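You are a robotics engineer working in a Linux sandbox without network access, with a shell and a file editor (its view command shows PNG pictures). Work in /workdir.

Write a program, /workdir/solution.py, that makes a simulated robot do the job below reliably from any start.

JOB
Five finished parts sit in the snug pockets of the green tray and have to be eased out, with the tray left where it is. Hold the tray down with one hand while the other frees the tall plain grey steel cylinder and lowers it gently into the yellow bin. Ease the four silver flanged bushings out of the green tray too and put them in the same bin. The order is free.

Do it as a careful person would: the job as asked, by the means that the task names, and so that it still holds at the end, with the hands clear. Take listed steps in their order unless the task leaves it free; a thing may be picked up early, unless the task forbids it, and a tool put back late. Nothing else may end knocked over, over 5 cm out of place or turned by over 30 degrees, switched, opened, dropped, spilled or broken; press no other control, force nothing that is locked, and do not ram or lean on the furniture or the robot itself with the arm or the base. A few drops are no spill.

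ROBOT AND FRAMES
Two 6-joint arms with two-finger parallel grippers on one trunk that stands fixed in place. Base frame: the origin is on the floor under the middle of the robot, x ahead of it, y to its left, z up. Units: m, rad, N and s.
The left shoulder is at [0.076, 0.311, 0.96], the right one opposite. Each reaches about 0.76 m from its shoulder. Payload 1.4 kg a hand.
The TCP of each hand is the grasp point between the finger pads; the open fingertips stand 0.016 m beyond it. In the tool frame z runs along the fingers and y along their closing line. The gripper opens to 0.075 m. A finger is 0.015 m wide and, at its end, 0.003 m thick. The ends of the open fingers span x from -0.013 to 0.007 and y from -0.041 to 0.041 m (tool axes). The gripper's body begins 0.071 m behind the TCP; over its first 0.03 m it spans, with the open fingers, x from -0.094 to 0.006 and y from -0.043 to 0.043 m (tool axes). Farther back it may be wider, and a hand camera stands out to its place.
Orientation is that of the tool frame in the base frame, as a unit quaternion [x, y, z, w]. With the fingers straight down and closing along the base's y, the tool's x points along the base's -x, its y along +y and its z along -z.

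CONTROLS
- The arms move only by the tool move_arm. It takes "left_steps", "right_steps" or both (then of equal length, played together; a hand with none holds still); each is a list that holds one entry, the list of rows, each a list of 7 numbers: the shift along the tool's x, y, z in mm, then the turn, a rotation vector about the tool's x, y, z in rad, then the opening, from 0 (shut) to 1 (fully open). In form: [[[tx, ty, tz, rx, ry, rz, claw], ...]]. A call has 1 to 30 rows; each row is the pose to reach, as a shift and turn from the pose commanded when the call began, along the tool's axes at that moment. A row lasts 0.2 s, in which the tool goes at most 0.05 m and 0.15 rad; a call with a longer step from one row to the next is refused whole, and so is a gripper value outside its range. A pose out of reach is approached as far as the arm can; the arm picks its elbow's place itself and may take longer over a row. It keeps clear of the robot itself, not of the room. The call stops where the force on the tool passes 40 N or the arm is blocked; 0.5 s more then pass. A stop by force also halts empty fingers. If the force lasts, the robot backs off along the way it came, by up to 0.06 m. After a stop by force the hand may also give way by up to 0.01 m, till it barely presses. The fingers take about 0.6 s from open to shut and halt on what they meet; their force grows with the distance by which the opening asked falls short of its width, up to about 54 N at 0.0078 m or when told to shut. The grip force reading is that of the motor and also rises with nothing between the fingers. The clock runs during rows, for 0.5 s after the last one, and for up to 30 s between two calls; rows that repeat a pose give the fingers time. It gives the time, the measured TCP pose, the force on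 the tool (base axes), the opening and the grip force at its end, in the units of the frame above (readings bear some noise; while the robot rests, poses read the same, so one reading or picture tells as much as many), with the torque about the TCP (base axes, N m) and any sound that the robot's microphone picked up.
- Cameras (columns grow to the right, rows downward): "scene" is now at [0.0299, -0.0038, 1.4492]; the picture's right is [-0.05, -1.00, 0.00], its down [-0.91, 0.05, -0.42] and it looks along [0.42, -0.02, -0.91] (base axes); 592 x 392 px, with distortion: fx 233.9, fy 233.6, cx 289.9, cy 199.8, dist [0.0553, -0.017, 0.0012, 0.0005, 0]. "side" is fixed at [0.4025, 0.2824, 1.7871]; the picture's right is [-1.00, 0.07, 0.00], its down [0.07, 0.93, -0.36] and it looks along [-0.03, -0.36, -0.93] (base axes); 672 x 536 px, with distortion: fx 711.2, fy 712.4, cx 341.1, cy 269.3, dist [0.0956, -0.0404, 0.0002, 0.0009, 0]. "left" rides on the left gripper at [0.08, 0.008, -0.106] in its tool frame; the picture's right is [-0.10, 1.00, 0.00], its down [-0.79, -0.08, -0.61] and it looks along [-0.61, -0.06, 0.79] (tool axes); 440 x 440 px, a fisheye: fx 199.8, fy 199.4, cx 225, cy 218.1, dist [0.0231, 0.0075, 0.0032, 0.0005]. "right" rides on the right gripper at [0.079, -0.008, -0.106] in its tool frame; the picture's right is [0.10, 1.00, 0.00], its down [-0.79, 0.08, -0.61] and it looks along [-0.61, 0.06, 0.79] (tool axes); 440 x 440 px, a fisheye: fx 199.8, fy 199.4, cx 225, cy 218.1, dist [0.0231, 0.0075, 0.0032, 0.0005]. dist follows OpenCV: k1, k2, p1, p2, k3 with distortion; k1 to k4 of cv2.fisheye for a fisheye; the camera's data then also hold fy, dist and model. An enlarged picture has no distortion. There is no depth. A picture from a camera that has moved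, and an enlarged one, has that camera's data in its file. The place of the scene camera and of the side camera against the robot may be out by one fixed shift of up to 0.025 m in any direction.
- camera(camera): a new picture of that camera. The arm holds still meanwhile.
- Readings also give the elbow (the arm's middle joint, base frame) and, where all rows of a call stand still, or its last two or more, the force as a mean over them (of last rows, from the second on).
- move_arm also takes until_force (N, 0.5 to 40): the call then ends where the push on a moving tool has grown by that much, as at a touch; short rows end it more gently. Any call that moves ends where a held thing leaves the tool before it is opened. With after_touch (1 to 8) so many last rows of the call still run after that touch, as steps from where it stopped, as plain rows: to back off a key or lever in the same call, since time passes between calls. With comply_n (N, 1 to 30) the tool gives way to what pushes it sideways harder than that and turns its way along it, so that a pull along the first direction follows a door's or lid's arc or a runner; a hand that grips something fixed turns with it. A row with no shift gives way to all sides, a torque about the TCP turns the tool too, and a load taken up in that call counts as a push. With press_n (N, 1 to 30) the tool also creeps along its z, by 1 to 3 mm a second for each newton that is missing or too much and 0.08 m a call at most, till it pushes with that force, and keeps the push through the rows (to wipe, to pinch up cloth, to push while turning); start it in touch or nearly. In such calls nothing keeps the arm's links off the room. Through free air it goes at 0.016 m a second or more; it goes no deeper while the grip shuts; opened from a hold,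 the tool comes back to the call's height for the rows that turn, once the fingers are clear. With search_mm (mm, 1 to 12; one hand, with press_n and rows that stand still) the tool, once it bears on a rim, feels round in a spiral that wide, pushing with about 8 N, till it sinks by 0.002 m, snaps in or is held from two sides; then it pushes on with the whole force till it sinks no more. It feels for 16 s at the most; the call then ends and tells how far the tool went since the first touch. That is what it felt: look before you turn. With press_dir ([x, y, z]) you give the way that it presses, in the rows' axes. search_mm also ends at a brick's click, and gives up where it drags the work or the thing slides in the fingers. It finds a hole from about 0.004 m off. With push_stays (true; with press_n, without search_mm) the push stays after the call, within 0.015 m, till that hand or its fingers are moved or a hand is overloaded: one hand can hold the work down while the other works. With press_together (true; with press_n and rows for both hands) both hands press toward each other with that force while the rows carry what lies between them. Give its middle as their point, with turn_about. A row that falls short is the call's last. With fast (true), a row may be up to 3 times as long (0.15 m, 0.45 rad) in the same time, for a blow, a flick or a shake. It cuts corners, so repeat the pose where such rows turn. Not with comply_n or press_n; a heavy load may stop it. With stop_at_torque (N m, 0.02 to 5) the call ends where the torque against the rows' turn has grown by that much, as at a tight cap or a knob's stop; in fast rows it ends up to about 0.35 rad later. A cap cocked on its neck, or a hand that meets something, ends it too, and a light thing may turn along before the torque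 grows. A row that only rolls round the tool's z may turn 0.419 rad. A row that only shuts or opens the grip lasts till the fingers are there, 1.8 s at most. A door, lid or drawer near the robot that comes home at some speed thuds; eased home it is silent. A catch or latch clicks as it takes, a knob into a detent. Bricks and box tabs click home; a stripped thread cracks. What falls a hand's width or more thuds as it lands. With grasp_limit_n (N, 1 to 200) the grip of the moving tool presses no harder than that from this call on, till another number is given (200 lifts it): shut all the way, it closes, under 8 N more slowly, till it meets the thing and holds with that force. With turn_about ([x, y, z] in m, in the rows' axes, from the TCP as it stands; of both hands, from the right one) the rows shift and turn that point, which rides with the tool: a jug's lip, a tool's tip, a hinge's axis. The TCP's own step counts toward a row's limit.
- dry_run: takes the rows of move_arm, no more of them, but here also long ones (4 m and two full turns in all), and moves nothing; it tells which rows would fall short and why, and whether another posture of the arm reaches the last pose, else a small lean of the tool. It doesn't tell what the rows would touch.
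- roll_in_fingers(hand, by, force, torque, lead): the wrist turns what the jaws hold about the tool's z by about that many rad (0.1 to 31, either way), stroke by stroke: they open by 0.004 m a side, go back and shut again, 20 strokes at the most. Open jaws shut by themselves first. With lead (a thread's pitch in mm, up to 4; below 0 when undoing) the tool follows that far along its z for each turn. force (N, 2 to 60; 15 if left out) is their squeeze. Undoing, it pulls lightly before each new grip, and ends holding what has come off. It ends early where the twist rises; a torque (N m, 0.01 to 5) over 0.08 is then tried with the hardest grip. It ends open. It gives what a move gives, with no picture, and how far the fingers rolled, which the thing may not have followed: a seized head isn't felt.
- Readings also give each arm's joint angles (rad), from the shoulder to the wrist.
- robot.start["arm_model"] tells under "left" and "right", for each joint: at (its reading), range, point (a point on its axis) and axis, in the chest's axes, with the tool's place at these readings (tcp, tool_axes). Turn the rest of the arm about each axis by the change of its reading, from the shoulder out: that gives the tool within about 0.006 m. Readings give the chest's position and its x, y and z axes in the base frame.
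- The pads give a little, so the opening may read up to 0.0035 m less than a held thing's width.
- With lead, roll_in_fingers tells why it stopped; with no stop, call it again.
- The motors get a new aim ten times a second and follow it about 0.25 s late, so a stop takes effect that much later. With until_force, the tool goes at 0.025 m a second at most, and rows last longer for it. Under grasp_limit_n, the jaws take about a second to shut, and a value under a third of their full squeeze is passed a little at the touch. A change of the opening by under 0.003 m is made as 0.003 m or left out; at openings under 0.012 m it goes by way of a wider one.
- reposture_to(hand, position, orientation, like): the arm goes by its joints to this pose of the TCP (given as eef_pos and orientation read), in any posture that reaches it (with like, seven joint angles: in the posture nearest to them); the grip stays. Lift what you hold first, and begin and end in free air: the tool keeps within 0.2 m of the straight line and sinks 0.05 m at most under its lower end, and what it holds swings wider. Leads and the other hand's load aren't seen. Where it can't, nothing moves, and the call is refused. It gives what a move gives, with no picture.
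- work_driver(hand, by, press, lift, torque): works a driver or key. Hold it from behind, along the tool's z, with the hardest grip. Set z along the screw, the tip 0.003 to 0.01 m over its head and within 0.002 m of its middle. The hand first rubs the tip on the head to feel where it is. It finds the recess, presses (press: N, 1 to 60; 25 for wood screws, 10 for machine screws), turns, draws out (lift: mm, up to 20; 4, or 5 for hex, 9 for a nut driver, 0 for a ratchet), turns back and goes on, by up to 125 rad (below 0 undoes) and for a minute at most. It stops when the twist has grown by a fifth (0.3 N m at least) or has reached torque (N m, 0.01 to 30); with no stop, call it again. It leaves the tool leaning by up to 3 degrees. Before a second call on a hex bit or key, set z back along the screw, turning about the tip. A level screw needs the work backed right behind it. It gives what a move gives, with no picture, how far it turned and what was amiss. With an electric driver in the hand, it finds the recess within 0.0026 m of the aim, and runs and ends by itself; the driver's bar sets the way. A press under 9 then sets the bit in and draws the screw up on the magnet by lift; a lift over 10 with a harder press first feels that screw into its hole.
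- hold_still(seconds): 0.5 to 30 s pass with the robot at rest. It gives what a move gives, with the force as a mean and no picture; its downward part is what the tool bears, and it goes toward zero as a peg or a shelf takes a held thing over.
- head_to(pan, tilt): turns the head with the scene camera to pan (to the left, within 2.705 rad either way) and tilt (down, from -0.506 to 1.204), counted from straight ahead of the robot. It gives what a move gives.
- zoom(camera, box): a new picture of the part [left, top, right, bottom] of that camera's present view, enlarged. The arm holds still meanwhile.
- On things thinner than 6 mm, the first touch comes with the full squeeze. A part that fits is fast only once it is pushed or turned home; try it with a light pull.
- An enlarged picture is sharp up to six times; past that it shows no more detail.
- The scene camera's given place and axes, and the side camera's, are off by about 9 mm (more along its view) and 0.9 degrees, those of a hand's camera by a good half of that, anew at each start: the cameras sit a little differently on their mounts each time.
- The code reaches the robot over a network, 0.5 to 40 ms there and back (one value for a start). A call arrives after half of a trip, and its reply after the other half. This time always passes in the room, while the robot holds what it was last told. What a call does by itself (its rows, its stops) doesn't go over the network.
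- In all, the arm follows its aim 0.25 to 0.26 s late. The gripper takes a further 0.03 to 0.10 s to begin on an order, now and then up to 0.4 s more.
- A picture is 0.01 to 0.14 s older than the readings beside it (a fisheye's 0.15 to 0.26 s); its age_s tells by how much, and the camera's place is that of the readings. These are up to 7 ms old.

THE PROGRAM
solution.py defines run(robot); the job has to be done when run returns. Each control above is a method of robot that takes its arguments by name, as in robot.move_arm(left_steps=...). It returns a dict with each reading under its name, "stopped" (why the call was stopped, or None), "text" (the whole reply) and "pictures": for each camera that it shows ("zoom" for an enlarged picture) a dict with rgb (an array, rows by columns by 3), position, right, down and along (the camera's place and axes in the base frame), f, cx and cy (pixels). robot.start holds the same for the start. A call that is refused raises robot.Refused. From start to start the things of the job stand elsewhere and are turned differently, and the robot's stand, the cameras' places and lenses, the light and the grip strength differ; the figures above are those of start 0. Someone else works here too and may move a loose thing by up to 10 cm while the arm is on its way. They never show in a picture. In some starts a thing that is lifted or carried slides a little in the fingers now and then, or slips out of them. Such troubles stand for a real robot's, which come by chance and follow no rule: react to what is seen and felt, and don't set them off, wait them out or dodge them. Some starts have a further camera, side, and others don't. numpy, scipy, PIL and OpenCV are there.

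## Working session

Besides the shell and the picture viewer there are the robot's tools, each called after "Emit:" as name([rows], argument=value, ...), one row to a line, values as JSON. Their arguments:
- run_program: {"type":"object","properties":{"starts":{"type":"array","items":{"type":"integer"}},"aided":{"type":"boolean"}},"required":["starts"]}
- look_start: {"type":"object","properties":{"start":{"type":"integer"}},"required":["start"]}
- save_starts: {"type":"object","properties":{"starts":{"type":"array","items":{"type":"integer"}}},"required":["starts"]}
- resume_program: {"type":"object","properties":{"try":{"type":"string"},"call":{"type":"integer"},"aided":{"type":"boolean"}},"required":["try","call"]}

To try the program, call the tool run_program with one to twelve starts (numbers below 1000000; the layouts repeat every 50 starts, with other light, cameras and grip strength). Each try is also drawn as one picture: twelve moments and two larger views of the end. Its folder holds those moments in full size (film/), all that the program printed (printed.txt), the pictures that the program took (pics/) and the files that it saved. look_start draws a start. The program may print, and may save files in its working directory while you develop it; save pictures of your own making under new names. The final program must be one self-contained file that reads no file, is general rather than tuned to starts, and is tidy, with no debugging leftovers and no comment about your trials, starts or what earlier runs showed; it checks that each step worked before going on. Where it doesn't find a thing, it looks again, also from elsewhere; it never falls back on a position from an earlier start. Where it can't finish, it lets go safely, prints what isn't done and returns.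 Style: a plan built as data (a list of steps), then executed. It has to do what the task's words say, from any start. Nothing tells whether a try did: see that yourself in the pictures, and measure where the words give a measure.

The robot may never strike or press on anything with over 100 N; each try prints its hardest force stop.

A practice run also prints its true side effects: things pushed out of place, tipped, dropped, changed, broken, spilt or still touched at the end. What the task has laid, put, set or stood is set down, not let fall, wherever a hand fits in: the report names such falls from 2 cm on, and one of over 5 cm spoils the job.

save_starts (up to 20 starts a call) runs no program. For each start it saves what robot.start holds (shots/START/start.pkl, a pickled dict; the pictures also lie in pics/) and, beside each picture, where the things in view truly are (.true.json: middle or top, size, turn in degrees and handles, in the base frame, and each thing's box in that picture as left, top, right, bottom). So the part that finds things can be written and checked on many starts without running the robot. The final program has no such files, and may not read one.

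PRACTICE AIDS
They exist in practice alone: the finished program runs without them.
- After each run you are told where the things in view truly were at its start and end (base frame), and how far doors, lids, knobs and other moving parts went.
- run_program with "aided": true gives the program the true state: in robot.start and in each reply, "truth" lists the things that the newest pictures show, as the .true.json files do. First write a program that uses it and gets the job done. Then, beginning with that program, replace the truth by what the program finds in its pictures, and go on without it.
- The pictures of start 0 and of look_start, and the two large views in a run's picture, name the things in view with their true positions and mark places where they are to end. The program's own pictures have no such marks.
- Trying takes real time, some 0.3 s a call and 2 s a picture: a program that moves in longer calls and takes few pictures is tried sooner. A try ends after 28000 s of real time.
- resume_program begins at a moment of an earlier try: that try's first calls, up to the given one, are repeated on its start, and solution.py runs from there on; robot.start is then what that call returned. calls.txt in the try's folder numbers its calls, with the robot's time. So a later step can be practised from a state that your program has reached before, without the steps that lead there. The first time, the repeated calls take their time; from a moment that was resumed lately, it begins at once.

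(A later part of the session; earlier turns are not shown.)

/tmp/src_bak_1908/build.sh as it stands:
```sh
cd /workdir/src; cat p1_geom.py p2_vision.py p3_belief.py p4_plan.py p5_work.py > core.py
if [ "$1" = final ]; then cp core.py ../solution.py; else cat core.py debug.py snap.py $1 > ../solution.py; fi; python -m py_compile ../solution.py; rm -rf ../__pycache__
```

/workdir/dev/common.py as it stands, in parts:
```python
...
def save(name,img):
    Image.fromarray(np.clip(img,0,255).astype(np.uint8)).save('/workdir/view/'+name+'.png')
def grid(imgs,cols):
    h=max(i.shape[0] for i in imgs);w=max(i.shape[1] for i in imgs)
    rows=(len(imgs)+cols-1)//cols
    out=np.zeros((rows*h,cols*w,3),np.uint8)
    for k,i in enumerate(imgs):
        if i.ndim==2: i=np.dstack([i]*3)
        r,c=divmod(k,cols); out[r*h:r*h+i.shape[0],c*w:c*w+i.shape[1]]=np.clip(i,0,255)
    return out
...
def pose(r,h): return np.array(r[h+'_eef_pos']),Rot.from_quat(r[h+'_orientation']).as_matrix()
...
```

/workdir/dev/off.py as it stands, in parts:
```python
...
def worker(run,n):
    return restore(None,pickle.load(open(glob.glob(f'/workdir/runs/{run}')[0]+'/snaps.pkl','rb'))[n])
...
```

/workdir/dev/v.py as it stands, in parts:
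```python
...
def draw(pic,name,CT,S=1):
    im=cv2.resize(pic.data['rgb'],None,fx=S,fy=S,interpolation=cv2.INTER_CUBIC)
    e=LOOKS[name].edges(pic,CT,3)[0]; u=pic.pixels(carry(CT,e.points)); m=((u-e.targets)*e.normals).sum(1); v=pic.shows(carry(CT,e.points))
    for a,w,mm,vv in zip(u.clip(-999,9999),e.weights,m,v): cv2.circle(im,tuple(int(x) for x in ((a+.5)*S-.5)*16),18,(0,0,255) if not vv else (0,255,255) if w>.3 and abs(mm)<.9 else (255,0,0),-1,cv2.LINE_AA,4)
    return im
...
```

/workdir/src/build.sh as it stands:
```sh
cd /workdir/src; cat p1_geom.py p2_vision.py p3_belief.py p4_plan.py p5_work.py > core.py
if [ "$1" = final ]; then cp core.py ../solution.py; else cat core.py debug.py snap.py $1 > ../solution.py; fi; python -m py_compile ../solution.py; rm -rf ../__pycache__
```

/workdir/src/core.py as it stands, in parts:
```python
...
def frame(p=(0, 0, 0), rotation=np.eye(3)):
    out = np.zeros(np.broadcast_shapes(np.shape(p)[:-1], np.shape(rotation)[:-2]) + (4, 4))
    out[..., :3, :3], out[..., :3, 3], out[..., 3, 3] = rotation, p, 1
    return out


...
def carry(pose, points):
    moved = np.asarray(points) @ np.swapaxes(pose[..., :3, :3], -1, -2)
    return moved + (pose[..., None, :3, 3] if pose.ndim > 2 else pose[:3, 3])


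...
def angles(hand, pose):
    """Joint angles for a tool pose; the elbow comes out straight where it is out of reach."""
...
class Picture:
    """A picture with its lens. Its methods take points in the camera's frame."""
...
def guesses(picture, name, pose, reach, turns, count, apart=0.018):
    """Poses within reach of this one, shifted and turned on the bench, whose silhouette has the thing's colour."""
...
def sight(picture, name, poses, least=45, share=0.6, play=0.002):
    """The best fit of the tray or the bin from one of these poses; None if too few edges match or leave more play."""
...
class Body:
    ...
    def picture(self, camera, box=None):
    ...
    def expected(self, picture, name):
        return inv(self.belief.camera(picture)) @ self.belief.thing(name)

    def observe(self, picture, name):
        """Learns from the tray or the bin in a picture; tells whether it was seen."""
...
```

```bash
cd /workdir/src; cat debug.py snap.py; cat ../dev/off.py; cat ../dev/t19.py; cat ../dev/par.sh; bash build.sh
```

```text
# ---- DEBUG
import pickle, time, traceback, copy
np.set_printoptions(precision=1, suppress=True, linewidth=220)
LOG, CALLS, SEEN = [], [], []
def D(*a): LOG.append(f"{len(CALLS):3d} " + " ".join(str(x) for x in a))
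def wrap(cls, name):
    def deco(f):
        old = getattr(cls, name); setattr(cls, name, lambda self, *a, **k: f(old, self, *a, **k))
    return deco
@wrap(Body, "call")
def _(old, s, control, **k):
    r = old(s, control, **k); CALLS.append((control, "", k, r))
    if r.get("stopped") or any("reach" in x for x in r) or "sound" in r["text"] or "heard" in r["text"]: D("!!", r["text"][:1500] if r.get("stopped") else [(a, b) for a, b in r.items() if not a.startswith(("left_", "right_", "text", "pict", "chest", "head", "truth"))])
    if "truth" in r and control in ("camera", "zoom"):
        now = {}
        for t in r["truth"]:
            if t["name"] in ("steel blank", "flanged bushing", "parts bin") or t["name"] == "pocket tray" and t["size"][1] > .1:
                key = (t["name"][:3], tuple(t["centre"]), t.get("yaw") if t["name"][0] == "p" else None, t.get("tilt"))
                if key not in s.__dict__.setdefault("_t", set()): s._t.add(key); D("   TRUTH", key)
    return r
@wrap(Body, "slide")
def _(old, s, hand, pose, pace, **k):
    old(s, hand, pose, pace, **k); r = CALLS[-1][3]
    D("  slide", hand, "z %.1f" % ((pose[2, 3] - s.belief.thing("bench")[2, 3]) * 1000), "err", (s.tool(hand)[:3, 3] - pose[:3, 3]) * 1000, "defl", ((angles(hand, s.arms[hand].aim) - s.arms[hand].joints) * 1000).round(), "F", r[hand + "_contact_force"], "gap", s.arms[hand].gap)
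@wrap(Body, "travel")
def _(old, s, hand, q, **k):
    old(s, hand, q, **k); D(" travel", hand, "t", CALLS[-1][3]["t"], "err", (s.tool(hand)[:3, 3] - s.belief.tool(hand, q)[:3, 3]) * 1000, "gap", s.arms[hand].gap)
@wrap(Belief, "learn")
def _(old, s, picture, name, sighting, **k):
    c0 = inv(s.thing(name)) @ s.camera(picture); t0 = s.thing(name); ok = old(s, picture, name, sighting, **k); c1 = inv(s.thing(name)) @ s.camera(picture)
    m = inv(picture.mount) if picture.mount is not None else np.eye(4)
    D("   learn", picture.camera, name, ok, sighting.matched, "%.2f" % sighting.share, "news", ((inv(sighting.pose) @ m)[:3, 3] - (c0 @ m)[:3, 3]) * 1000, "left", ((inv(sighting.pose) @ m)[:3, 3] - (c1 @ m)[:3, 3]) * 1000, "thing", (s.thing(name)[:3, 3] - t0[:3, 3]) * 1000)
    return ok
@wrap(Body, "observe")
def _(old, s, picture, name, *a, **k):
    e = s.expected(picture, name); ok = old(s, picture, name, *a, **k)
    if not ok: D("   NOT SEEN", picture.camera, name)
    SEEN.append(dict(call=picture.n, name=name, ok=ok, before=e, after=s.expected(picture, name), screens=picture.screens, world=s.belief.camera(picture), mount=picture.mount, bench=s.belief.thing("bench"),
                     parts=[(p.kind.name, p.on, *s.planner.place(p)) for p in s.parts]))
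    return ok
@wrap(Body, "picture")
def _(old, s, *a, **k):
    p = old(s, *a, **k); p.n = len(CALLS); return p
@wrap(Planner, "route")
def _(old, s, part, *a):
    t0 = time.process_time(); out = old(s, part, *a)
    D("ROUTE", part.kind.name, part.on, *[f"| {x.hand} {x.thing} {x.spot * 1000} tilt {np.degrees(x.tilt):.0f} side {np.degrees(x.pose[2, 1]):.0f} cost {x.cost:.1f}" for x in out or [] if x], "%.1fs" % (time.process_time() - t0))
    return out
@wrap(Worker, "release")
def _(old, s, x):
    p = s.arms[x.hand].part; old(s, x)
    D("PUT", p.kind.name, f"{x.hand} {x.thing} {x.spot * 1000} tilt {np.degrees(x.tilt):.0f} lean {np.degrees(np.arccos(min(1, (x.pose @ inv(grip_pose(x.form, 0, x.tilt)))[2, 2]))):.0f} cost {x.cost:.1f} margin {x.margin * 1000:.1f} believed", p.middle * 1000)
@wrap(Worker, "touch_down")
def _(old, s, x):
    h = old(s, x); D("  TOUCH %.1f" % (h * 1000)); return h
LOC = []
_refine = refine_part
def refine_part(views, *a):
    out = _refine(views, *a); D("   refine", len(views), "%.2f" % out[0], out[1] * 1000, (out[2] * 100).round())
    if not LOC or LOC[-1]["views"][-1][0] != views[-1][0].n:
        s = WORKER[0]; LOC.append(dict(views=[(p.n, c, p.screens) for p, c in views], kind=a[0].name, tray=s.belief.thing("tray"), bin=s.belief.thing("bin"), parts=[(p.kind.name, p.on, *s.planner.place(p), p.lost) for p in s.parts]))
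    return out
WORKER = []
@wrap(Body, "__init__")
def _(old, s, r): old(s, r); WORKER.append(s)
@wrap(Planner, "lay")
def _(old, s, p, m, a): old(s, p, m, a); D("FOUND", p.kind.name, p.on, m * 1000, p.middle * 1000, "tilt %.0f" % np.degrees(np.arccos(a[2])), "tray", s.belief.thing("tray")[:3, 3] * 1000)
_init = Setback.__init__
def _i(s, *a): D("SETBACK", *a); _init(s, *a)
Setback.__init__ = _i
_run = run
def run(robot):
    try: _run(robot)
    except Exception: D(traceback.format_exc()); print(traceback.format_exc()[-200:])
    open("dbg.txt", "w").write("\n".join(LOG) + "\n"); pickle.dump((robot.start, CALLS), open("log.pkl", "wb")); pickle.dump(SEEN, open("seen.pkl", "wb")); pickle.dump(LOC, open("loc.pkl", "wb")); pickle.dump(SNAPS, open("snaps.pkl", "wb"))

def snapshot(s):
    S = lambda x: x and tuple(tuple(v) if i == 2 and v else v for i, v in enumerate(x))
    return copy.deepcopy(dict(state=s.belief.state, cover=s.belief.cover, spots=s.planner.bench_spots,
        parts=[(p.kind.name, p.on, p.middle, p.axis, p.seated, p.lost) for p in s.parts],
        arms={h: dict(vars(a), part=a.part and s.parts.index(a.part) + 1, grip=S(a.grip), stance=S(a.stance)) for h, a in s.arms.items()}))
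def restore(robot, d):
    s = Worker.__new__(Worker); s.robot, s.belief = robot, Belief(); s.belief.state, s.belief.cover = d["state"], d["cover"]; WORKER.append(s)
    s.parts = [Part(CYLINDER if p[0][0] == "s" else BUSHING, *p[1:]) for p in d["parts"]]
    forms = [*UPRIGHT.values(), *LYING.values(), FLANGE_UP]
    S = lambda x: x and Stance(*x)._replace(form=x[2] and min(forms, key=lambda f: norm(np.array(f, float)[:5] - np.array(x[2], float)[:5])))
    s.arms = {h: Arm(**dict(a, part=a["part"] and s.parts[a["part"] - 1], grip=S(a["grip"]), stance=S(a["stance"]))) for h, a in d["arms"].items()}
    s.planner = Planner(s.belief, s.arms, s.parts); s.planner.bench_spots = d["spots"]; s.planner.fence_off_background()
    s.attempted, s.surveyed, s.finger_views, s.tray_views = None, True, {h: [0] * 3 for h in SIDE}, []; s.overview = s.picture("scene"); return s
SNAPS = []
@wrap(Body, "call")
def _(old, s, *a, **k): SNAPS.append(snapshot(s)); return old(s, *a, **k)
# offline planner on a snapshot: from off import *; w = worker(run, call)
from v import *
import copy
WORKER=[]
exec(open('../src/snap.py').read().split('SNAPS = []')[0].replace('; s.overview = s.picture("scene")',''))
def worker(run,n):
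    return restore(None,pickle.load(open(glob.glob(f'/workdir/runs/{run}')[0]+'/snaps.pkl','rb'))[n])
def show(x): return x and f"{x.hand} {x.thing} {x.spot*1000} tilt {np.degrees(x.tilt):.0f} cost {x.cost:.1f} margin {x.margin*1000:.1f}"
from t3 import *
for s in eval(sys.argv[1]):
    rng=np.random.default_rng(s+2000)
    try: W=world(s%50)
    except IndexError: print(s,'no truth'); continue
    B=W[0]
    for h in SIDE: B.of(h)[:]=rng.normal(0,[.012]*3+[.025]*3+[.002]*3)
    d=rng.normal(0,.004,2); B.of('tray')[:2]+=d; B.of('bin')[:2]+=d; W[1].fence_off_background()
    t0=time.time(); print(s,simulate(*W,rng),'%.0fs'%(time.time()-t0),flush=True)
export OMP_NUM_THREADS=1 OPENBLAS_NUM_THREADS=1; timeout 1500 python $1 "range(0,50,2)" > o1.txt 2>&1 & timeout 1500 python $1 "range(1,50,2)" > o2.txt 2>&1; wait; sort -n -s o1.txt o2.txt
```

Emit:
run_program(starts=[364], aided=true)

```text
start 364: the program ran to its end; ended at 472 s after 225 calls; force stops 0; side effects: none; picture: runs/045_start364/film.png
truly, at the start (base frame, m): pocket tray middle [0.52, 0.122, 0.723], turned -90.0 degrees; steel blank middle [0.495, 0.046, 0.749], turned -90.0 degrees; parts bin middle [0.494, -0.321, 0.777], turned 173.0 degrees; flanged bushing middle [0.495, 0.147, 0.732], turned -90.0 degrees; flanged bushing middle [0.545, 0.147, 0.732], turned -90.0 degrees; flanged bushing middle [0.545, 0.097, 0.732], turned -90.0 degrees; flanged bushing middle [0.545, 0.198, 0.732], turned -90.0 degrees
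truly, at the end (base frame, m): pocket tray middle [0.519, 0.121, 0.723], turned -91.0 degrees; steel blank middle [0.484, -0.399, 0.749], turned 85.0 degrees; parts bin middle [0.494, -0.321, 0.777], turned 173.0 degrees; flanged bushing middle [0.48, -0.334, 0.732], turned -142.0 degrees; flanged bushing middle [0.483, -0.265, 0.732], turned -63.0 degrees; flanged bushing middle [0.528, -0.241, 0.732], turned -115.0 degrees; flanged bushing middle [0.517, -0.305, 0.732], turned 154.0 degrees
truly, parts that move: bench scale tare button slides from 0 (shut) to 2 (open) mm: -0 at the start, -0 to -0 on the way, -0 at the end; gauge lifting lever turns from 0 (shut) to 60 (open) degrees: 0 at the start, 0 to 0 on the way, 0 at the end; gauge power button slides from 0 (shut) to 3 (open) mm: -0 at the start, -0 to -0 on the way, -0 at the end; gauge plunger slides from 0 (shut) to 21 (open) mm: -0 at the start, -0 to -0 on the way, -0 at the end
put part 2 of 5 into the bin: the right hand does not see the bin
All five parts are in the bin.
```

```bash
cd /workdir/runs/045_start364; sed -n 1,135p dbg.txt | cut -c1-190; cat ../042_start364/pics/071_right.json; cat /workdir/dev/v.py
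```

```text
  2    TRUTH ('poc', (0.52, 0.122, 0.723), -90.0, 0)
  2    TRUTH ('ste', (0.495, 0.046, 0.749), None, 0)
  2    TRUTH ('par', (0.494, -0.321, 0.777), 173.0, 0)
  2    TRUTH ('fla', (0.495, 0.147, 0.732), None, 0)
  2    TRUTH ('fla', (0.545, 0.147, 0.732), None, 0)
  2    TRUTH ('fla', (0.545, 0.097, 0.732), None, 0)
  2    TRUTH ('fla', (0.545, 0.198, 0.732), None, 0)
 11    learn scene tray True 178 0.90 news [ -3.6 -18.3  -9.6] left [-0.9 -1.8  1.3] thing [-16.5   3.    0.8]
 12    learn scene bin True 126 0.85 news [-8.6 -2.4 12.8] left [-5.2  6.9  7.1] thing [-3.6 -7.5 -0.4]
 13  travel left t 15.4 err [-1.3  0.3 -0.5] gap 0.075
 15    learn left tray True 156 0.79 news [ 2.8 -5.9  2.4] left [ 0.   0.7 -0.4] thing [ 2.4 -3.1  0.7]
 16  travel left t 19.9 err [-0.4  1.2  0.9] gap 0.075
 17    learn left bin True 133 0.99 news [ 5.6 -5.1 -5.8] left [ 0.8 -0.3 -1.7] thing [ 0.3 -2.8 -0.1]
 19  travel left t 28.6 err [-0.   0.4  0.2] gap 0.075
 21  travel right t 36.1 err [-1.2 -1.1  0.3] gap 0.075
 23    learn right tray True 94 0.80 news [ 6.3 -6.9  4.5] left [ 0.1  0.6 -0.4] thing [-1.1 -2.3  0.1]
 24  travel right t 41.1 err [ 1.5  0.7 -0.6] gap 0.075
 25    learn right bin True 132 0.96 news [1.7 0.4 2.4] left [ 0.9  0.1 -0.3] thing [ 3.   0.4 -0.1]
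 26  travel right t 45.2 err [ 0.  -0.1  0.4] gap 0.075
 27    learn scene tray True 159 0.95 news [-6.9 -1.  -1.4] left [-6.7 -0.8 -1.6] thing [ 0.1 -0.  -0. ]
 27    learn scene bin True 109 0.74 news [-0.4 -4.1 -3.3] left [-0.3 -4.7 -3.2] thing [-0.   0.2  0. ]
 28    learn scene tray True 159 0.96 news [-6.  -0.9 -1.5] left [-5.9 -0.7 -1.6] thing [ 0. -0. -0.]
 28    learn scene bin True 109 0.74 news [-0.3 -4.1 -2.8] left [-0.3 -4.4 -2.8] thing [-0.   0.1  0. ]
 28 ROUTE steel cylinder tray | left tray [75.8 25.2  4. ] tilt 25 side 0 cost 2.2 | right tray [-75.8  25.2   4. ] tilt 48 side 0 cost 1.8 | right bin [ 0. 79.  4.] tilt 48 side 0 cost 4.8 
 30  travel left t 57.8 err [-2.5  0.5 -0.2] gap 0.0
 31    learn scene tray True 147 0.95 news [-8.6 -1.1 -1.7] left [-8.5 -0.9 -1.9] thing [ 0.  0. -0.]
 31    learn scene bin True 111 0.76 news [-0.3 -5.  -2.7] left [-0.2 -5.1 -2.6] thing [-0.   0.1  0. ]
 32    learn left tray True 128 0.93 news [-0.8 -1.6  3.9] left [-0.   0.1 -0. ] thing [ 0.7 -0.2 -0.3]
 33   slide left z 80.2 err [ 0.2 -0.   0.6] defl [-0.  2. -2.  3.  1. -1.] F [-0.5, 0.3, 0.5] gap 0.0
 34   slide left z 40.2 err [-1.1  0.9  0.2] defl [ 0.  1.  0. -7. -4. -1.] F [-0.2, 0.3, -0.4] gap 0.0
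 35    learn left tray True 117 0.94 news [-0.1  0.2 -0.1] left [ 0.  0. -0.] thing [ 0.1 -0.1 -0.1]
 36   slide left z 20.2 err [-2.2  0.7  1.8] defl [  0.   7.  -2. -13.  -2.   0.] F [0.3, -1.1, 0.4] gap 0.0
 42    learn scene tray True 117 0.96 news [-5.2 -2.  -2.1] left [-5.3 -1.9 -2.1] thing [-0.1  0.  -0. ]
 42    learn scene bin True 39 0.97 news [ 0.6 -4.3 -1.9] left [ 0.6 -4.4 -1.8] thing [0. 0. 0.]
 43  travel right t 77.3 err [ 0.4 -1.1  1.1] gap 0.06
 44    learn scene tray True 107 0.94 news [-6.6 -1.4 -5.4] left [-6.9 -1.2 -5.3] thing [-0. -0. -0.]
 44    learn scene bin True 32 0.78 news [ 0.8 -5.  -2.3] left [ 0.8 -5.1 -2.3] thing [-0.  0.  0.]
 45    learn right tray True 69 0.82 news [-4.   2.3 -3.2] left [ 0.   0.6 -0.1] thing [ 0.   0.1 -0.1]
 46   slide right z 114.9 err [ 1.2 -2.4  0.7] defl [ 3.  3.  0. -6.  6.  2.] F [-5.6, -2.4, 1.0] gap 0.06
 47   slide right z 87.9 err [-0.8 -1.1  1.1] defl [-0.  6. -4. -6.  6.  2.] F [-3.2, -1.4, 0.1] gap 0.06
 48    learn right tray True 48 0.92 news [ 0.7  0.6 -0.7] left [ 0.5  0.5 -0.4] thing [0.1 0.1 0. ]
 49   slide right z 49.9 err [-0.5 -0.5  1.4] defl [-1.  7. -6. -0.  5. -3.] F [-1.6, -0.4, 0.4] gap 0.06
 50   slide right z 49.9 err [ 0.9 -0.5  1.9] defl [ 1.  4. -0. -2. -0.  2.] F [3.9, 2.0, -0.5] gap 0.06
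 52   slide right z 114.9 err [-2.1 -0.  -3.9] defl [ -1. -53. -31. -60.  54.   0.] F [-1.3, -0.8, -6.7] gap 0.0446
 53    TRUTH ('ste', (0.493, 0.045, 0.806), None, 1)
 53    learn scene tray True 114 0.97 news [-10.6   0.2  -5.7] left [-10.6   0.2  -5.6] thing [-0. -0. -0.]
 53    NOT SEEN scene bin
 54    learn right tray True 102 0.82 news [-1.1  0.8 -1.8] left [-0.2 -0.  -0.1] thing [-0. -0.  0.]
 54    NOT SEEN right bin
 55    learn left tray True 119 0.89 news [ 0.1 -1.6  0.6] left [-0.  -0.2 -0. ] thing [0.  0.  0.1]
 55    NOT SEEN left bin
 58  travel right t 112.6 err [-1.   2.1 -0.3] gap 0.0446
 59    TRUTH ('ste', (0.49, -0.395, 0.89), None, 3)
 59    learn scene tray True 155 0.98 news [-5.7  2.7 -4.2] left [-6.1  2.4 -4.1] thing [ 0.1 -0.   0. ]
 59    learn scene bin True 111 0.90 news [-0.7 -0.9 -0.5] left [-0.6 -0.7 -0.5] thing [-0.  0.  0.]
 60    learn right bin True 46 0.87 news [-5.  -3.8 -1.2] left [ 0.1  0.8 -0.1] thing [-0.8 -0.  -0.2]
 61   slide right z 194.9 err [-1.8  2.2 -4.5] defl [ -1. -41. -28.  24. -84.   6.] F [2.4, 0.2, -7.2] gap 0.0446
 62   slide right z 129.9 err [-2.7  1.9 -1.1] defl [ -2. -37. -22.  12. -79.  -4.] F [-6.2, -0.8, -7.2] gap 0.0446
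 63    TRUTH ('ste', (0.482, -0.399, 0.826), None, 1)
 63    learn right bin True 47 0.98 news [ 0.5  0.1 -0.5] left [ 0.4  0.1 -0.1] thing [0.1 0.  0. ]
 64   slide right z 129.9 err [-0.7  1.9  0.4] defl [ -0. -35. -18.  15. -83.   0.] F [2.8, 0.4, -7.1] gap 0.0446
 65   slide right z 77.9 err [-1.   1.6 -1.8] defl [ -0. -41. -14.  15. -82.  -0.] F [-0.2, 0.5, -8.5] gap 0.0446
 66    TRUTH ('ste', (0.483, -0.399, 0.773), None, 1)
 66    NOT SEEN right bin
 67   slide right z 63.9 err [-1.3  2.1 -0.7] defl [ -2. -35. -22.  20. -80.  -1.] F [-2.0, -0.2, -6.3] gap 0.0446
 68   slide right z 53.9 err [-0.9  1.2 -0.6] defl [  1. -34. -21.  22. -82.   4.] F [-3.7, -0.1, -5.6] gap 0.0446
 69   slide right z 49.9 err [-0.5  1.4  1.7] defl [  0. -31. -18.  15. -81.  -1.] F [-0.1, 0.4, -7.5] gap 0.0446
 70   slide right z 45.9 err [-0.2  1.9  5.3] defl [ -1. -25. -13.   3. -81.  -2.] F [-6.9, -1.2, -4.4] gap 0.0446
 70   TOUCH 1.3
 75   slide right z 194.9 err [-0.2  0.1 -2.3] defl [-0. -0. -9.  9. -0. -0.] F [-0.7, 0.4, -0.2] gap 0.0597
 75 PUT steel cylinder right bin [ 0. 79.  4.] tilt 48 lean 0 cost 4.9 margin 6.4 believed [ 0.6 77.2 34. ]
 76    TRUTH ('ste', (0.484, -0.399, 0.749), None, 0)
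 76    learn scene tray True 148 0.97 news [-10.2   2.   -4.8] left [-10.3   1.9  -4.8] thing [ 0. -0.  0.]
 76    learn scene bin True 113 0.92 news [-1.1 -2.1  0.1] left [-1.  -1.9  0.1] thing [-0.  0.  0.]
 76 ROUTE flanged bushing tray | left tray [75.8 25.2  4. ] tilt 25 side 0 cost 0.9 | right tray [-25.2 -25.2   4. ] tilt 55 side 0 cost 3.4 | right bin [-41.   30.1   4. ] tilt 55 side 10 c
 79  travel right t 159.5 err [ 0.5 -2.1 -2.7] gap 0.0367
 80    learn scene tray True 144 0.96 news [-9.6 -0.2 -4.4] left [-9.6 -0.2 -4.4] thing [ 0. -0.  0.]
 80    learn scene bin True 52 0.87 news [ 6.8  4.4 -3. ] left [ 6.7  4.1 -3. ] thing [-0. -0.  0.]
 81    learn right tray True 151 0.94 news [-4.5 -0.  -3.3] left [0.  0.1 0. ] thing [ 0.  0. -0.]
 82   slide right z 94.9 err [ 0.3 -1.3 -0.1] defl [ 1.  1. -1. -4.  4. -0.] F [-10.0, -4.6, 0.4] gap 0.0367
 83   slide right z 52.9 err [0.9 0.1 3. ] defl [-0.  6.  1. -4.  4. -2.] F [7.2, 2.8, -1.3] gap 0.0367
 84    learn right tray True 124 0.94 news [-1.6  0.2 -0.9] left [-0.1 -0.  -0. ] thing [ 0.1  0.4 -0.2]
 85   slide right z 29.9 err [ 1.3 -2.6  1.4] defl [  4.   3.   4. -13.   1.   2.] F [-9.7, -3.2, 2.9] gap 0.0367
 86   slide right z 29.9 err [ 0.7 -1.1  0.6] defl [ 2.  4. -7.  5.  2. -1.] F [-0.6, -1.2, -0.4] gap 0.0367
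 88   slide right z 94.9 err [-1.9 -2.4 -9. ] defl [  1. -21.  -4. -18.   8.   2.] F [-3.3, -2.1, -2.5] gap 0.027
 89    TRUTH ('fla', (0.544, 0.095, 0.787), None, 1)
 89    learn scene tray True 136 0.96 news [-10.   -0.4  -4.4] left [-10.3  -0.4  -4.4] thing [ 0.1 -0.4 -0.1]
 89    learn scene bin True 53 0.88 news [ 7.1  3.3 -3.2] left [ 7.   3.1 -3.2] thing [-0. -0.  0.]
 92  travel right t 191.7 err [-1.6  2.  -2.6] gap 0.027
 93    TRUTH ('fla', (0.53, -0.352, 0.879), None, 11)
 93    learn scene tray True 153 0.99 news [-5.6  3.6 -4.5] left [-5.9  3.3 -4.4] thing [0. 0. 0.]
 93    learn scene bin True 107 0.92 news [-2.1  2.1  2.1] left [-1.9  2.3  2.1] thing [-0.  0.  0.]
 94    NOT SEEN right bin
 94 SETBACK the right hand does not see the bin
 96    learn scene tray True 152 0.98 news [-6.4  2.8 -4.5] left [-6.5  2.7 -4.4] thing [ 0. -0.  0.]
 96    learn scene bin True 108 0.92 news [-2.1  4.3  3. ] left [-1.9  4.5  2.9] thing [-0. -0. -0.]
 98  travel right t 210.4 err [-1.7  0.4 -2.3] gap 0.027
 99    TRUTH ('fla', (0.524, -0.236, 0.878), None, 0)
 99    learn scene tray True 153 0.99 news [-7.  3. -5.] left [-7.1  2.9 -5. ] thing [0. 0. 0.]
 99    learn scene bin True 116 0.93 news [-1.2  0.8  0.2] left [-1.2  0.7  0.2] thing [-0.  0.  0.]
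100    learn right bin True 68 0.96 news [-1.1 -3.1  4.1] left [-0.1  0.1  0.1] thing [ 0.2  0.1 -0.2]
101   slide right z 174.9 err [-2.1  0.6 -2.3] defl [ -2.  -5. -10. -12.  11.   1.] F [-2.5, 1.1, -2.3] gap 0.027
102   slide right z 109.9 err [-2.4  0.2 -2.2] defl [ -1.  -7.  -6. -17.  11.   1.] F [0.2, 1.1, -0.3] gap 0.027
103    TRUTH ('fla', (0.522, -0.239, 0.809), None, 0)
103    learn right bin True 55 0.90 news [ 0.9 -1.7 -0.4] left [-0.1 -0.8 -0. ] thing [-0.  -0.2  0.1]
104   slide right z 109.9 err [-2.   0.1 -2. ] defl [ -1.  -6.  -9. -11.  14.  -3.] F [-3.3, 1.7, -0.6] gap 0.027
105   slide right z 57.9 err [-2.8 -0.4 -2.5] defl [  0.  -7.  -4. -22.  12.   5.] F [-3.6, 1.7, -0.8] gap 0.027
106    TRUTH ('fla', (0.522, -0.24, 0.757), None, 1)
106    learn right bin True 36 0.82 news [ 1.  -0.7 -0.4] left [ 0.4 -1.  -0.1] thing [0.1 0.1 0. ]
107   slide right z 57.9 err [-1.8 -0.6 -2.3] defl [  0.  -8.  -5. -14.  13.  -0.] F [-1.1, 0.1, -1.0] gap 0.027
108   slide right z 43.9 err [-1.8 -0.7 -2.1] defl [  1.  -8.  -4. -15.  11.  -2.] F [0.0, 0.8, -1.0] gap 0.027
109   slide right z 33.9 err [-2.2 -1.5 -1.8] defl [  3.  -6.  -3. -23.  10.   4.] F [2.1, 0.3, -3.1] gap 0.027
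110   slide right z 29.9 err [0.1 0.1 1.1] defl [ -1.  -2.  -3. -15.  11.   1.] F [-2.8, 1.2, -2.4] gap 0.027
111   slide right z 25.9 err [1.6 0.  4. ] defl [  0.   4.  -3. -10.   7.  -2.] F [-0.6, -0.4, 0.0] gap 0.027
111   TOUCH 0.0
115   slide right z 174.9 err [-1.2  0.4 -2.4] defl [-1. -2. -7.  5.  0. -0.] F [-2.0, 0.3, -0.4] gap 0.0369
115 PUT flanged bushing right bin [-20.5 -84.    4. ] tilt 55 lean 0 cost 4.4 margin 4.6 believed [-22.  -84.2  17. ]
116    TRUTH ('fla', (0.528, -0.241, 0.732), None, 0)
116    learn scene tray True 152 0.98 news [-9.1  2.8 -5.5] left [-9.1  2.7 -5.4] thing [ 0. -0.  0.]
116    learn scene bin True 118 0.92 news [-2.1  0.2  1. ] left [-2.1  0.2  1. ] thing [-0.  0.  0.]
116 ROUTE flanged bushing tray | left tray [75.8 25.2  4. ] tilt 52 side -45 cost 5.0 | right tray [25.2 25.2  4. ] tilt 40 side 0 cost 2.3 | right bin [20.5 -2.5  4. ] tilt 40 side 0 cost 3
117  travel right t 251.9 err [-0.3  0.7  0.3] gap 0.0369
120   slide left z 80.2 err [-0.9  0.9 -1.8] defl [-1. -3. -2.  0. -1. -1.] F [3.7, 0.2, -1.7] gap 0.0
121  travel left t 262.0 err [ 0.2  0.1 -0.8] gap 0.0
122    TRUTH ('fla', (0.546, 0.198, 0.732), None, 0)
122    learn scene tray True 186 0.97 news [-7.8  2.1 -4.1] left [-7.6  2.1 -4.1] thing [ 0. -0.  0.]
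122    learn scene bin True 108 0.73 news [-0.1 -5.  -2.3] left [-0.1 -5.  -2.3] thing [0. 0. 0.]
123    learn left tray True 147 0.90 news [-1.   1.2  0.7] left [ 0.1 -0.1 -0. ] thing [-0.1 -0.  -0.1]
124   slide left z 81.9 err [ 0.3 -0.4 -0.2] defl [ 2.  1. -0.  0. -5.  3.] F [-0.2, 0.2, 0.4] gap 0.0
125   slide left z 41.9 err [-1.4 -0.3 -0.3] defl [ 1.  3. -5. -2. -4.  3.] F [1.2, -0.1, 0.7] gap 0.0
126    learn left tray True 132 0.92 news [-0.3 -0.5  0.2] left [-0.1 -0.2 -0.1] thing [-0.1  0.1  0. ]
127   slide left z 21.9 err [3.3 0.  4.5] defl [ 1. 10. -0.  8.  0.  1.] F [1.0, 0.2, 0.3] gap 0.0
131  travel right t 278.9 err [0.8 0.6 1.7] gap 0.0369
132    TRUTH ('fla', (0.546, 0.147, 0.732), None, 0)
132    learn scene tray True 74 0.93 news [-7.3 -1.  -3.3] left [-7.  -1.  -3.3] thing [ 0.1 -0.1  0. ]
{"position": [0.4989, -0.2603, 0.9213], "right": [0.9926, -0.0625, -0.1045], "down": [0.0972, -0.1098, 0.9892], "along": [-0.0734, -0.992, -0.1029], "f": 199.8, "cx": 225.0, "cy": 218.1, "fy": 199.4, "dist": [0.0231, 0.0075, 0.0032, 0.0005], "model": "fisheye", "age_s": 0.205}# usage: v.py RUN filter-expression [cols] : overlays of observe() calls
from common import *
import sys,time
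exec(open('../src/core.py').read())
np.set_printoptions(precision=1,suppress=True,linewidth=200)
def draw(pic,name,CT,S=1):
    im=cv2.resize(pic.data['rgb'],None,fx=S,fy=S,interpolation=cv2.INTER_CUBIC)
    e=LOOKS[name].edges(pic,CT,3)[0]; u=pic.pixels(carry(CT,e.points)); m=((u-e.targets)*e.normals).sum(1); v=pic.shows(carry(CT,e.points))
    for a,w,mm,vv in zip(u.clip(-999,9999),e.weights,m,v): cv2.circle(im,tuple(int(x) for x in ((a+.5)*S-.5)*16),18,(0,0,255) if not vv else (0,255,255) if w>.3 and abs(mm)<.9 else (255,0,0),-1,cv2.LINE_AA,4)
    return im
def runlog(run):
    d=glob.glob(f'/workdir/runs/{run}')[0]
    return pickle.load(open(d+'/log.pkl','rb'))[1],pickle.load(open(d+'/seen.pkl','rb'))
def pic_of(calls,n,screens=None):
    c,_,k,r=calls[n-1]; p=Picture(k['camera'],list(r['pictures'].values())[0])
    if screens is not None: p.screens=np.c_[screens[0],screens[1]] if isinstance(screens,tuple) else screens
    return p
if __name__=='__main__':
    calls,seen=runlog(sys.argv[1]); ims=[]
    for e in seen:
        p=pic_of(calls,e['call'],e['screens'])
        if eval(sys.argv[2],dict(e,cam=p.camera)):
            try: im=draw(p,e['name'],e['after'])
            except Exception: im=p.data['rgb']
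            ims.append(label(im,f"{e['call']} {p.camera} {e['ok']}"))
    save('a',grid(ims[:12],int(sys.argv[3]) if len(sys.argv)>3 else 4))
def draw_part(pic,cam,kind,m,a,im=None,col=(255,0,255)):
    im=pic.data['rgb'].copy() if im is None else im
    px,w=part_template(pic,kind,carry(inv(cam),np.array([m])),np.array([a])@cam[:3,:3])
    for u,ww in zip(px[0].clip(-999,9999),w[0]):
        if abs(ww[:2]).sum()>0: cv2.circle(im,tuple(int(x) for x in u*16),10,col,-1,cv2.LINE_AA,4)
    return im
```

```bash
cd /workdir/dev; cat common.py; cat > t40.py <<'E'
from off import *
import json
from PIL import Image
start,calls=pickle.load(open('/workdir/runs/045_start364/log.pkl','rb'))
w=worker('045_start364',59)
nominal=inv(frame(start['right_eef_pos'],Rotation.from_quat(start['right_orientation']).as_matrix()))@Picture('right',start['pictures']['right']).pose
def load(p):
    d=json.load(open(p+'.json')); d['rgb']=np.array(Image.open(p+'.png').convert('RGB')); return d
d=load('/workdir/runs/042_start364/pics/071_right')
w.arms['right'].joints=angles('right',Picture('right',d).pose@inv(nominal))
w.call=lambda *a,**k:{'pictures':{'right':d}}
p=w.picture('right'); e=w.expected(p,'bin')
part=w.arms['right'].part
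def where(pose): return carry(inv(pose)@inv(p.mount),part.middle)*1000
print('expected',where(e))
near=[e]+guesses(p,'bin',e,0.03,np.radians([-5,0,5]),1)
ims=[draw(p,'bin',e,2)]
for g in near:
    f=sight(p,'bin',[g],0,0,1); print(where(g),where(f.pose),f.matched,f.share,np.sqrt(np.diag(f.cover))*1000); ims.append(draw(p,'bin',f.pose,2))
print(w.observe(p,'bin'),where(w.expected(p,'bin')))
ims.append(cv2.resize(np.uint8(np.dstack([p.yellow*255]*3)),None,fx=2,fy=2))
save('a',grid(ims,2))
E
python t40.py
```

```text
import pickle, json, glob, os, numpy as np, cv2
from PIL import Image
def load(s):
    st=pickle.load(open(f'/workdir/shots/{s}/start.pkl','rb'))
    th={}
    for f in glob.glob(f'/workdir/shots/{s}/pics/*.true.json'):
        for t in json.load(open(f))['things']:
            th[(t['name'],tuple(t.get('centre',t.get('top',[]))))]=t
    return st,list(th.values())
def save(name,img):
    Image.fromarray(np.clip(img,0,255).astype(np.uint8)).save('/workdir/view/'+name+'.png')
def grid(imgs,cols):
    h=max(i.shape[0] for i in imgs);w=max(i.shape[1] for i in imgs)
    rows=(len(imgs)+cols-1)//cols
    out=np.zeros((rows*h,cols*w,3),np.uint8)
    for k,i in enumerate(imgs):
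        if i.ndim==2: i=np.dstack([i]*3)
        r,c=divmod(k,cols); out[r*h:r*h+i.shape[0],c*w:c*w+i.shape[1]]=np.clip(i,0,255)
    return out
def label(img,t):
    img=np.ascontiguousarray(img).copy(); cv2.putText(img,str(t),(4,18),0,0.6,(255,0,255),2); return img
from scipy.spatial.transform import Rotation as Rot
def camR(c): return np.array([c['right'],c['down'],c['along']]).T
def proj(c,P):
    X=(np.atleast_2d(P)-c['position'])@camR(c)
    x,y=X[:,0]/X[:,2],X[:,1]/X[:,2]
    if c.get('model')=='fisheye':
        r=np.hypot(X[:,0],X[:,1]);th=np.arctan2(r,X[:,2]);k=c['dist'];t2=th*th
        s=th*(1+t2*(k[0]+t2*(k[1]+t2*(k[2]+t2*k[3]))))/np.maximum(r,1e-9);x,y=X[:,0]*s,X[:,1]*s
    elif c.get('model')=='radial':
        k1,k2,p1,p2,k3=c['dist'];r2=x*x+y*y;g=1+r2*(k1+r2*(k2+r2*k3))
        x,y=x*g+2*p1*x*y+p2*(r2+2*x*x),y*g+p1*(r2+2*y*y)+2*p2*x*y
    return np.c_[c['f']*x+c['cx'],c.get('fy',c['f'])*y+c['cy']]
def pose(r,h): return np.array(r[h+'_eef_pos']),Rot.from_quat(r[h+'_orientation']).as_matrix()
def rz(a): return Rot.from_rotvec([0,0,a]).as_matrix()
def shots_of(run):
    st,log=pickle.load(open(f'/workdir/runs/{run}/log.pkl','rb'))
    last=dict(st);out=[]
    for n,t,k,r in log:
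        last.update(r)
        if n in('zoom','camera'): out.append((k['camera'],n,list(r['pictures'].values())[0],dict(last)))
    return st,out
def thing(th,name):
    return [t for t in th if t['name']==name and (name!='pocket tray' or t['size'][1]>0.1)][0]
def poly(im,c,P,col,S=1,closed=False):
    P=np.array(P,float)
    if closed: P=np.vstack([P,P[:1]])
    Q=np.vstack([np.linspace(a,b,10) for a,b in zip(P[:-1],P[1:])])
    cv2.polylines(im,[np.int32(((proj(c,Q)+0.5)*S-0.5)*16)],False,col,1,cv2.LINE_AA,4)
expected [  2.1  78.  175. ]
[  2.1  78.  175. ] [ -6.9  44.9 173.5] 46 0.8070175438596491 [ 1.1  2.9  0.5  9.7 16.7  8.6]
[-13.9  50.  175. ] [ -7.   44.1 173.5] 47 0.8103448275862069 [ 1.1  2.9  0.4  8.8 16.8  7.8]
False [  2.1  78.  175. ]
```

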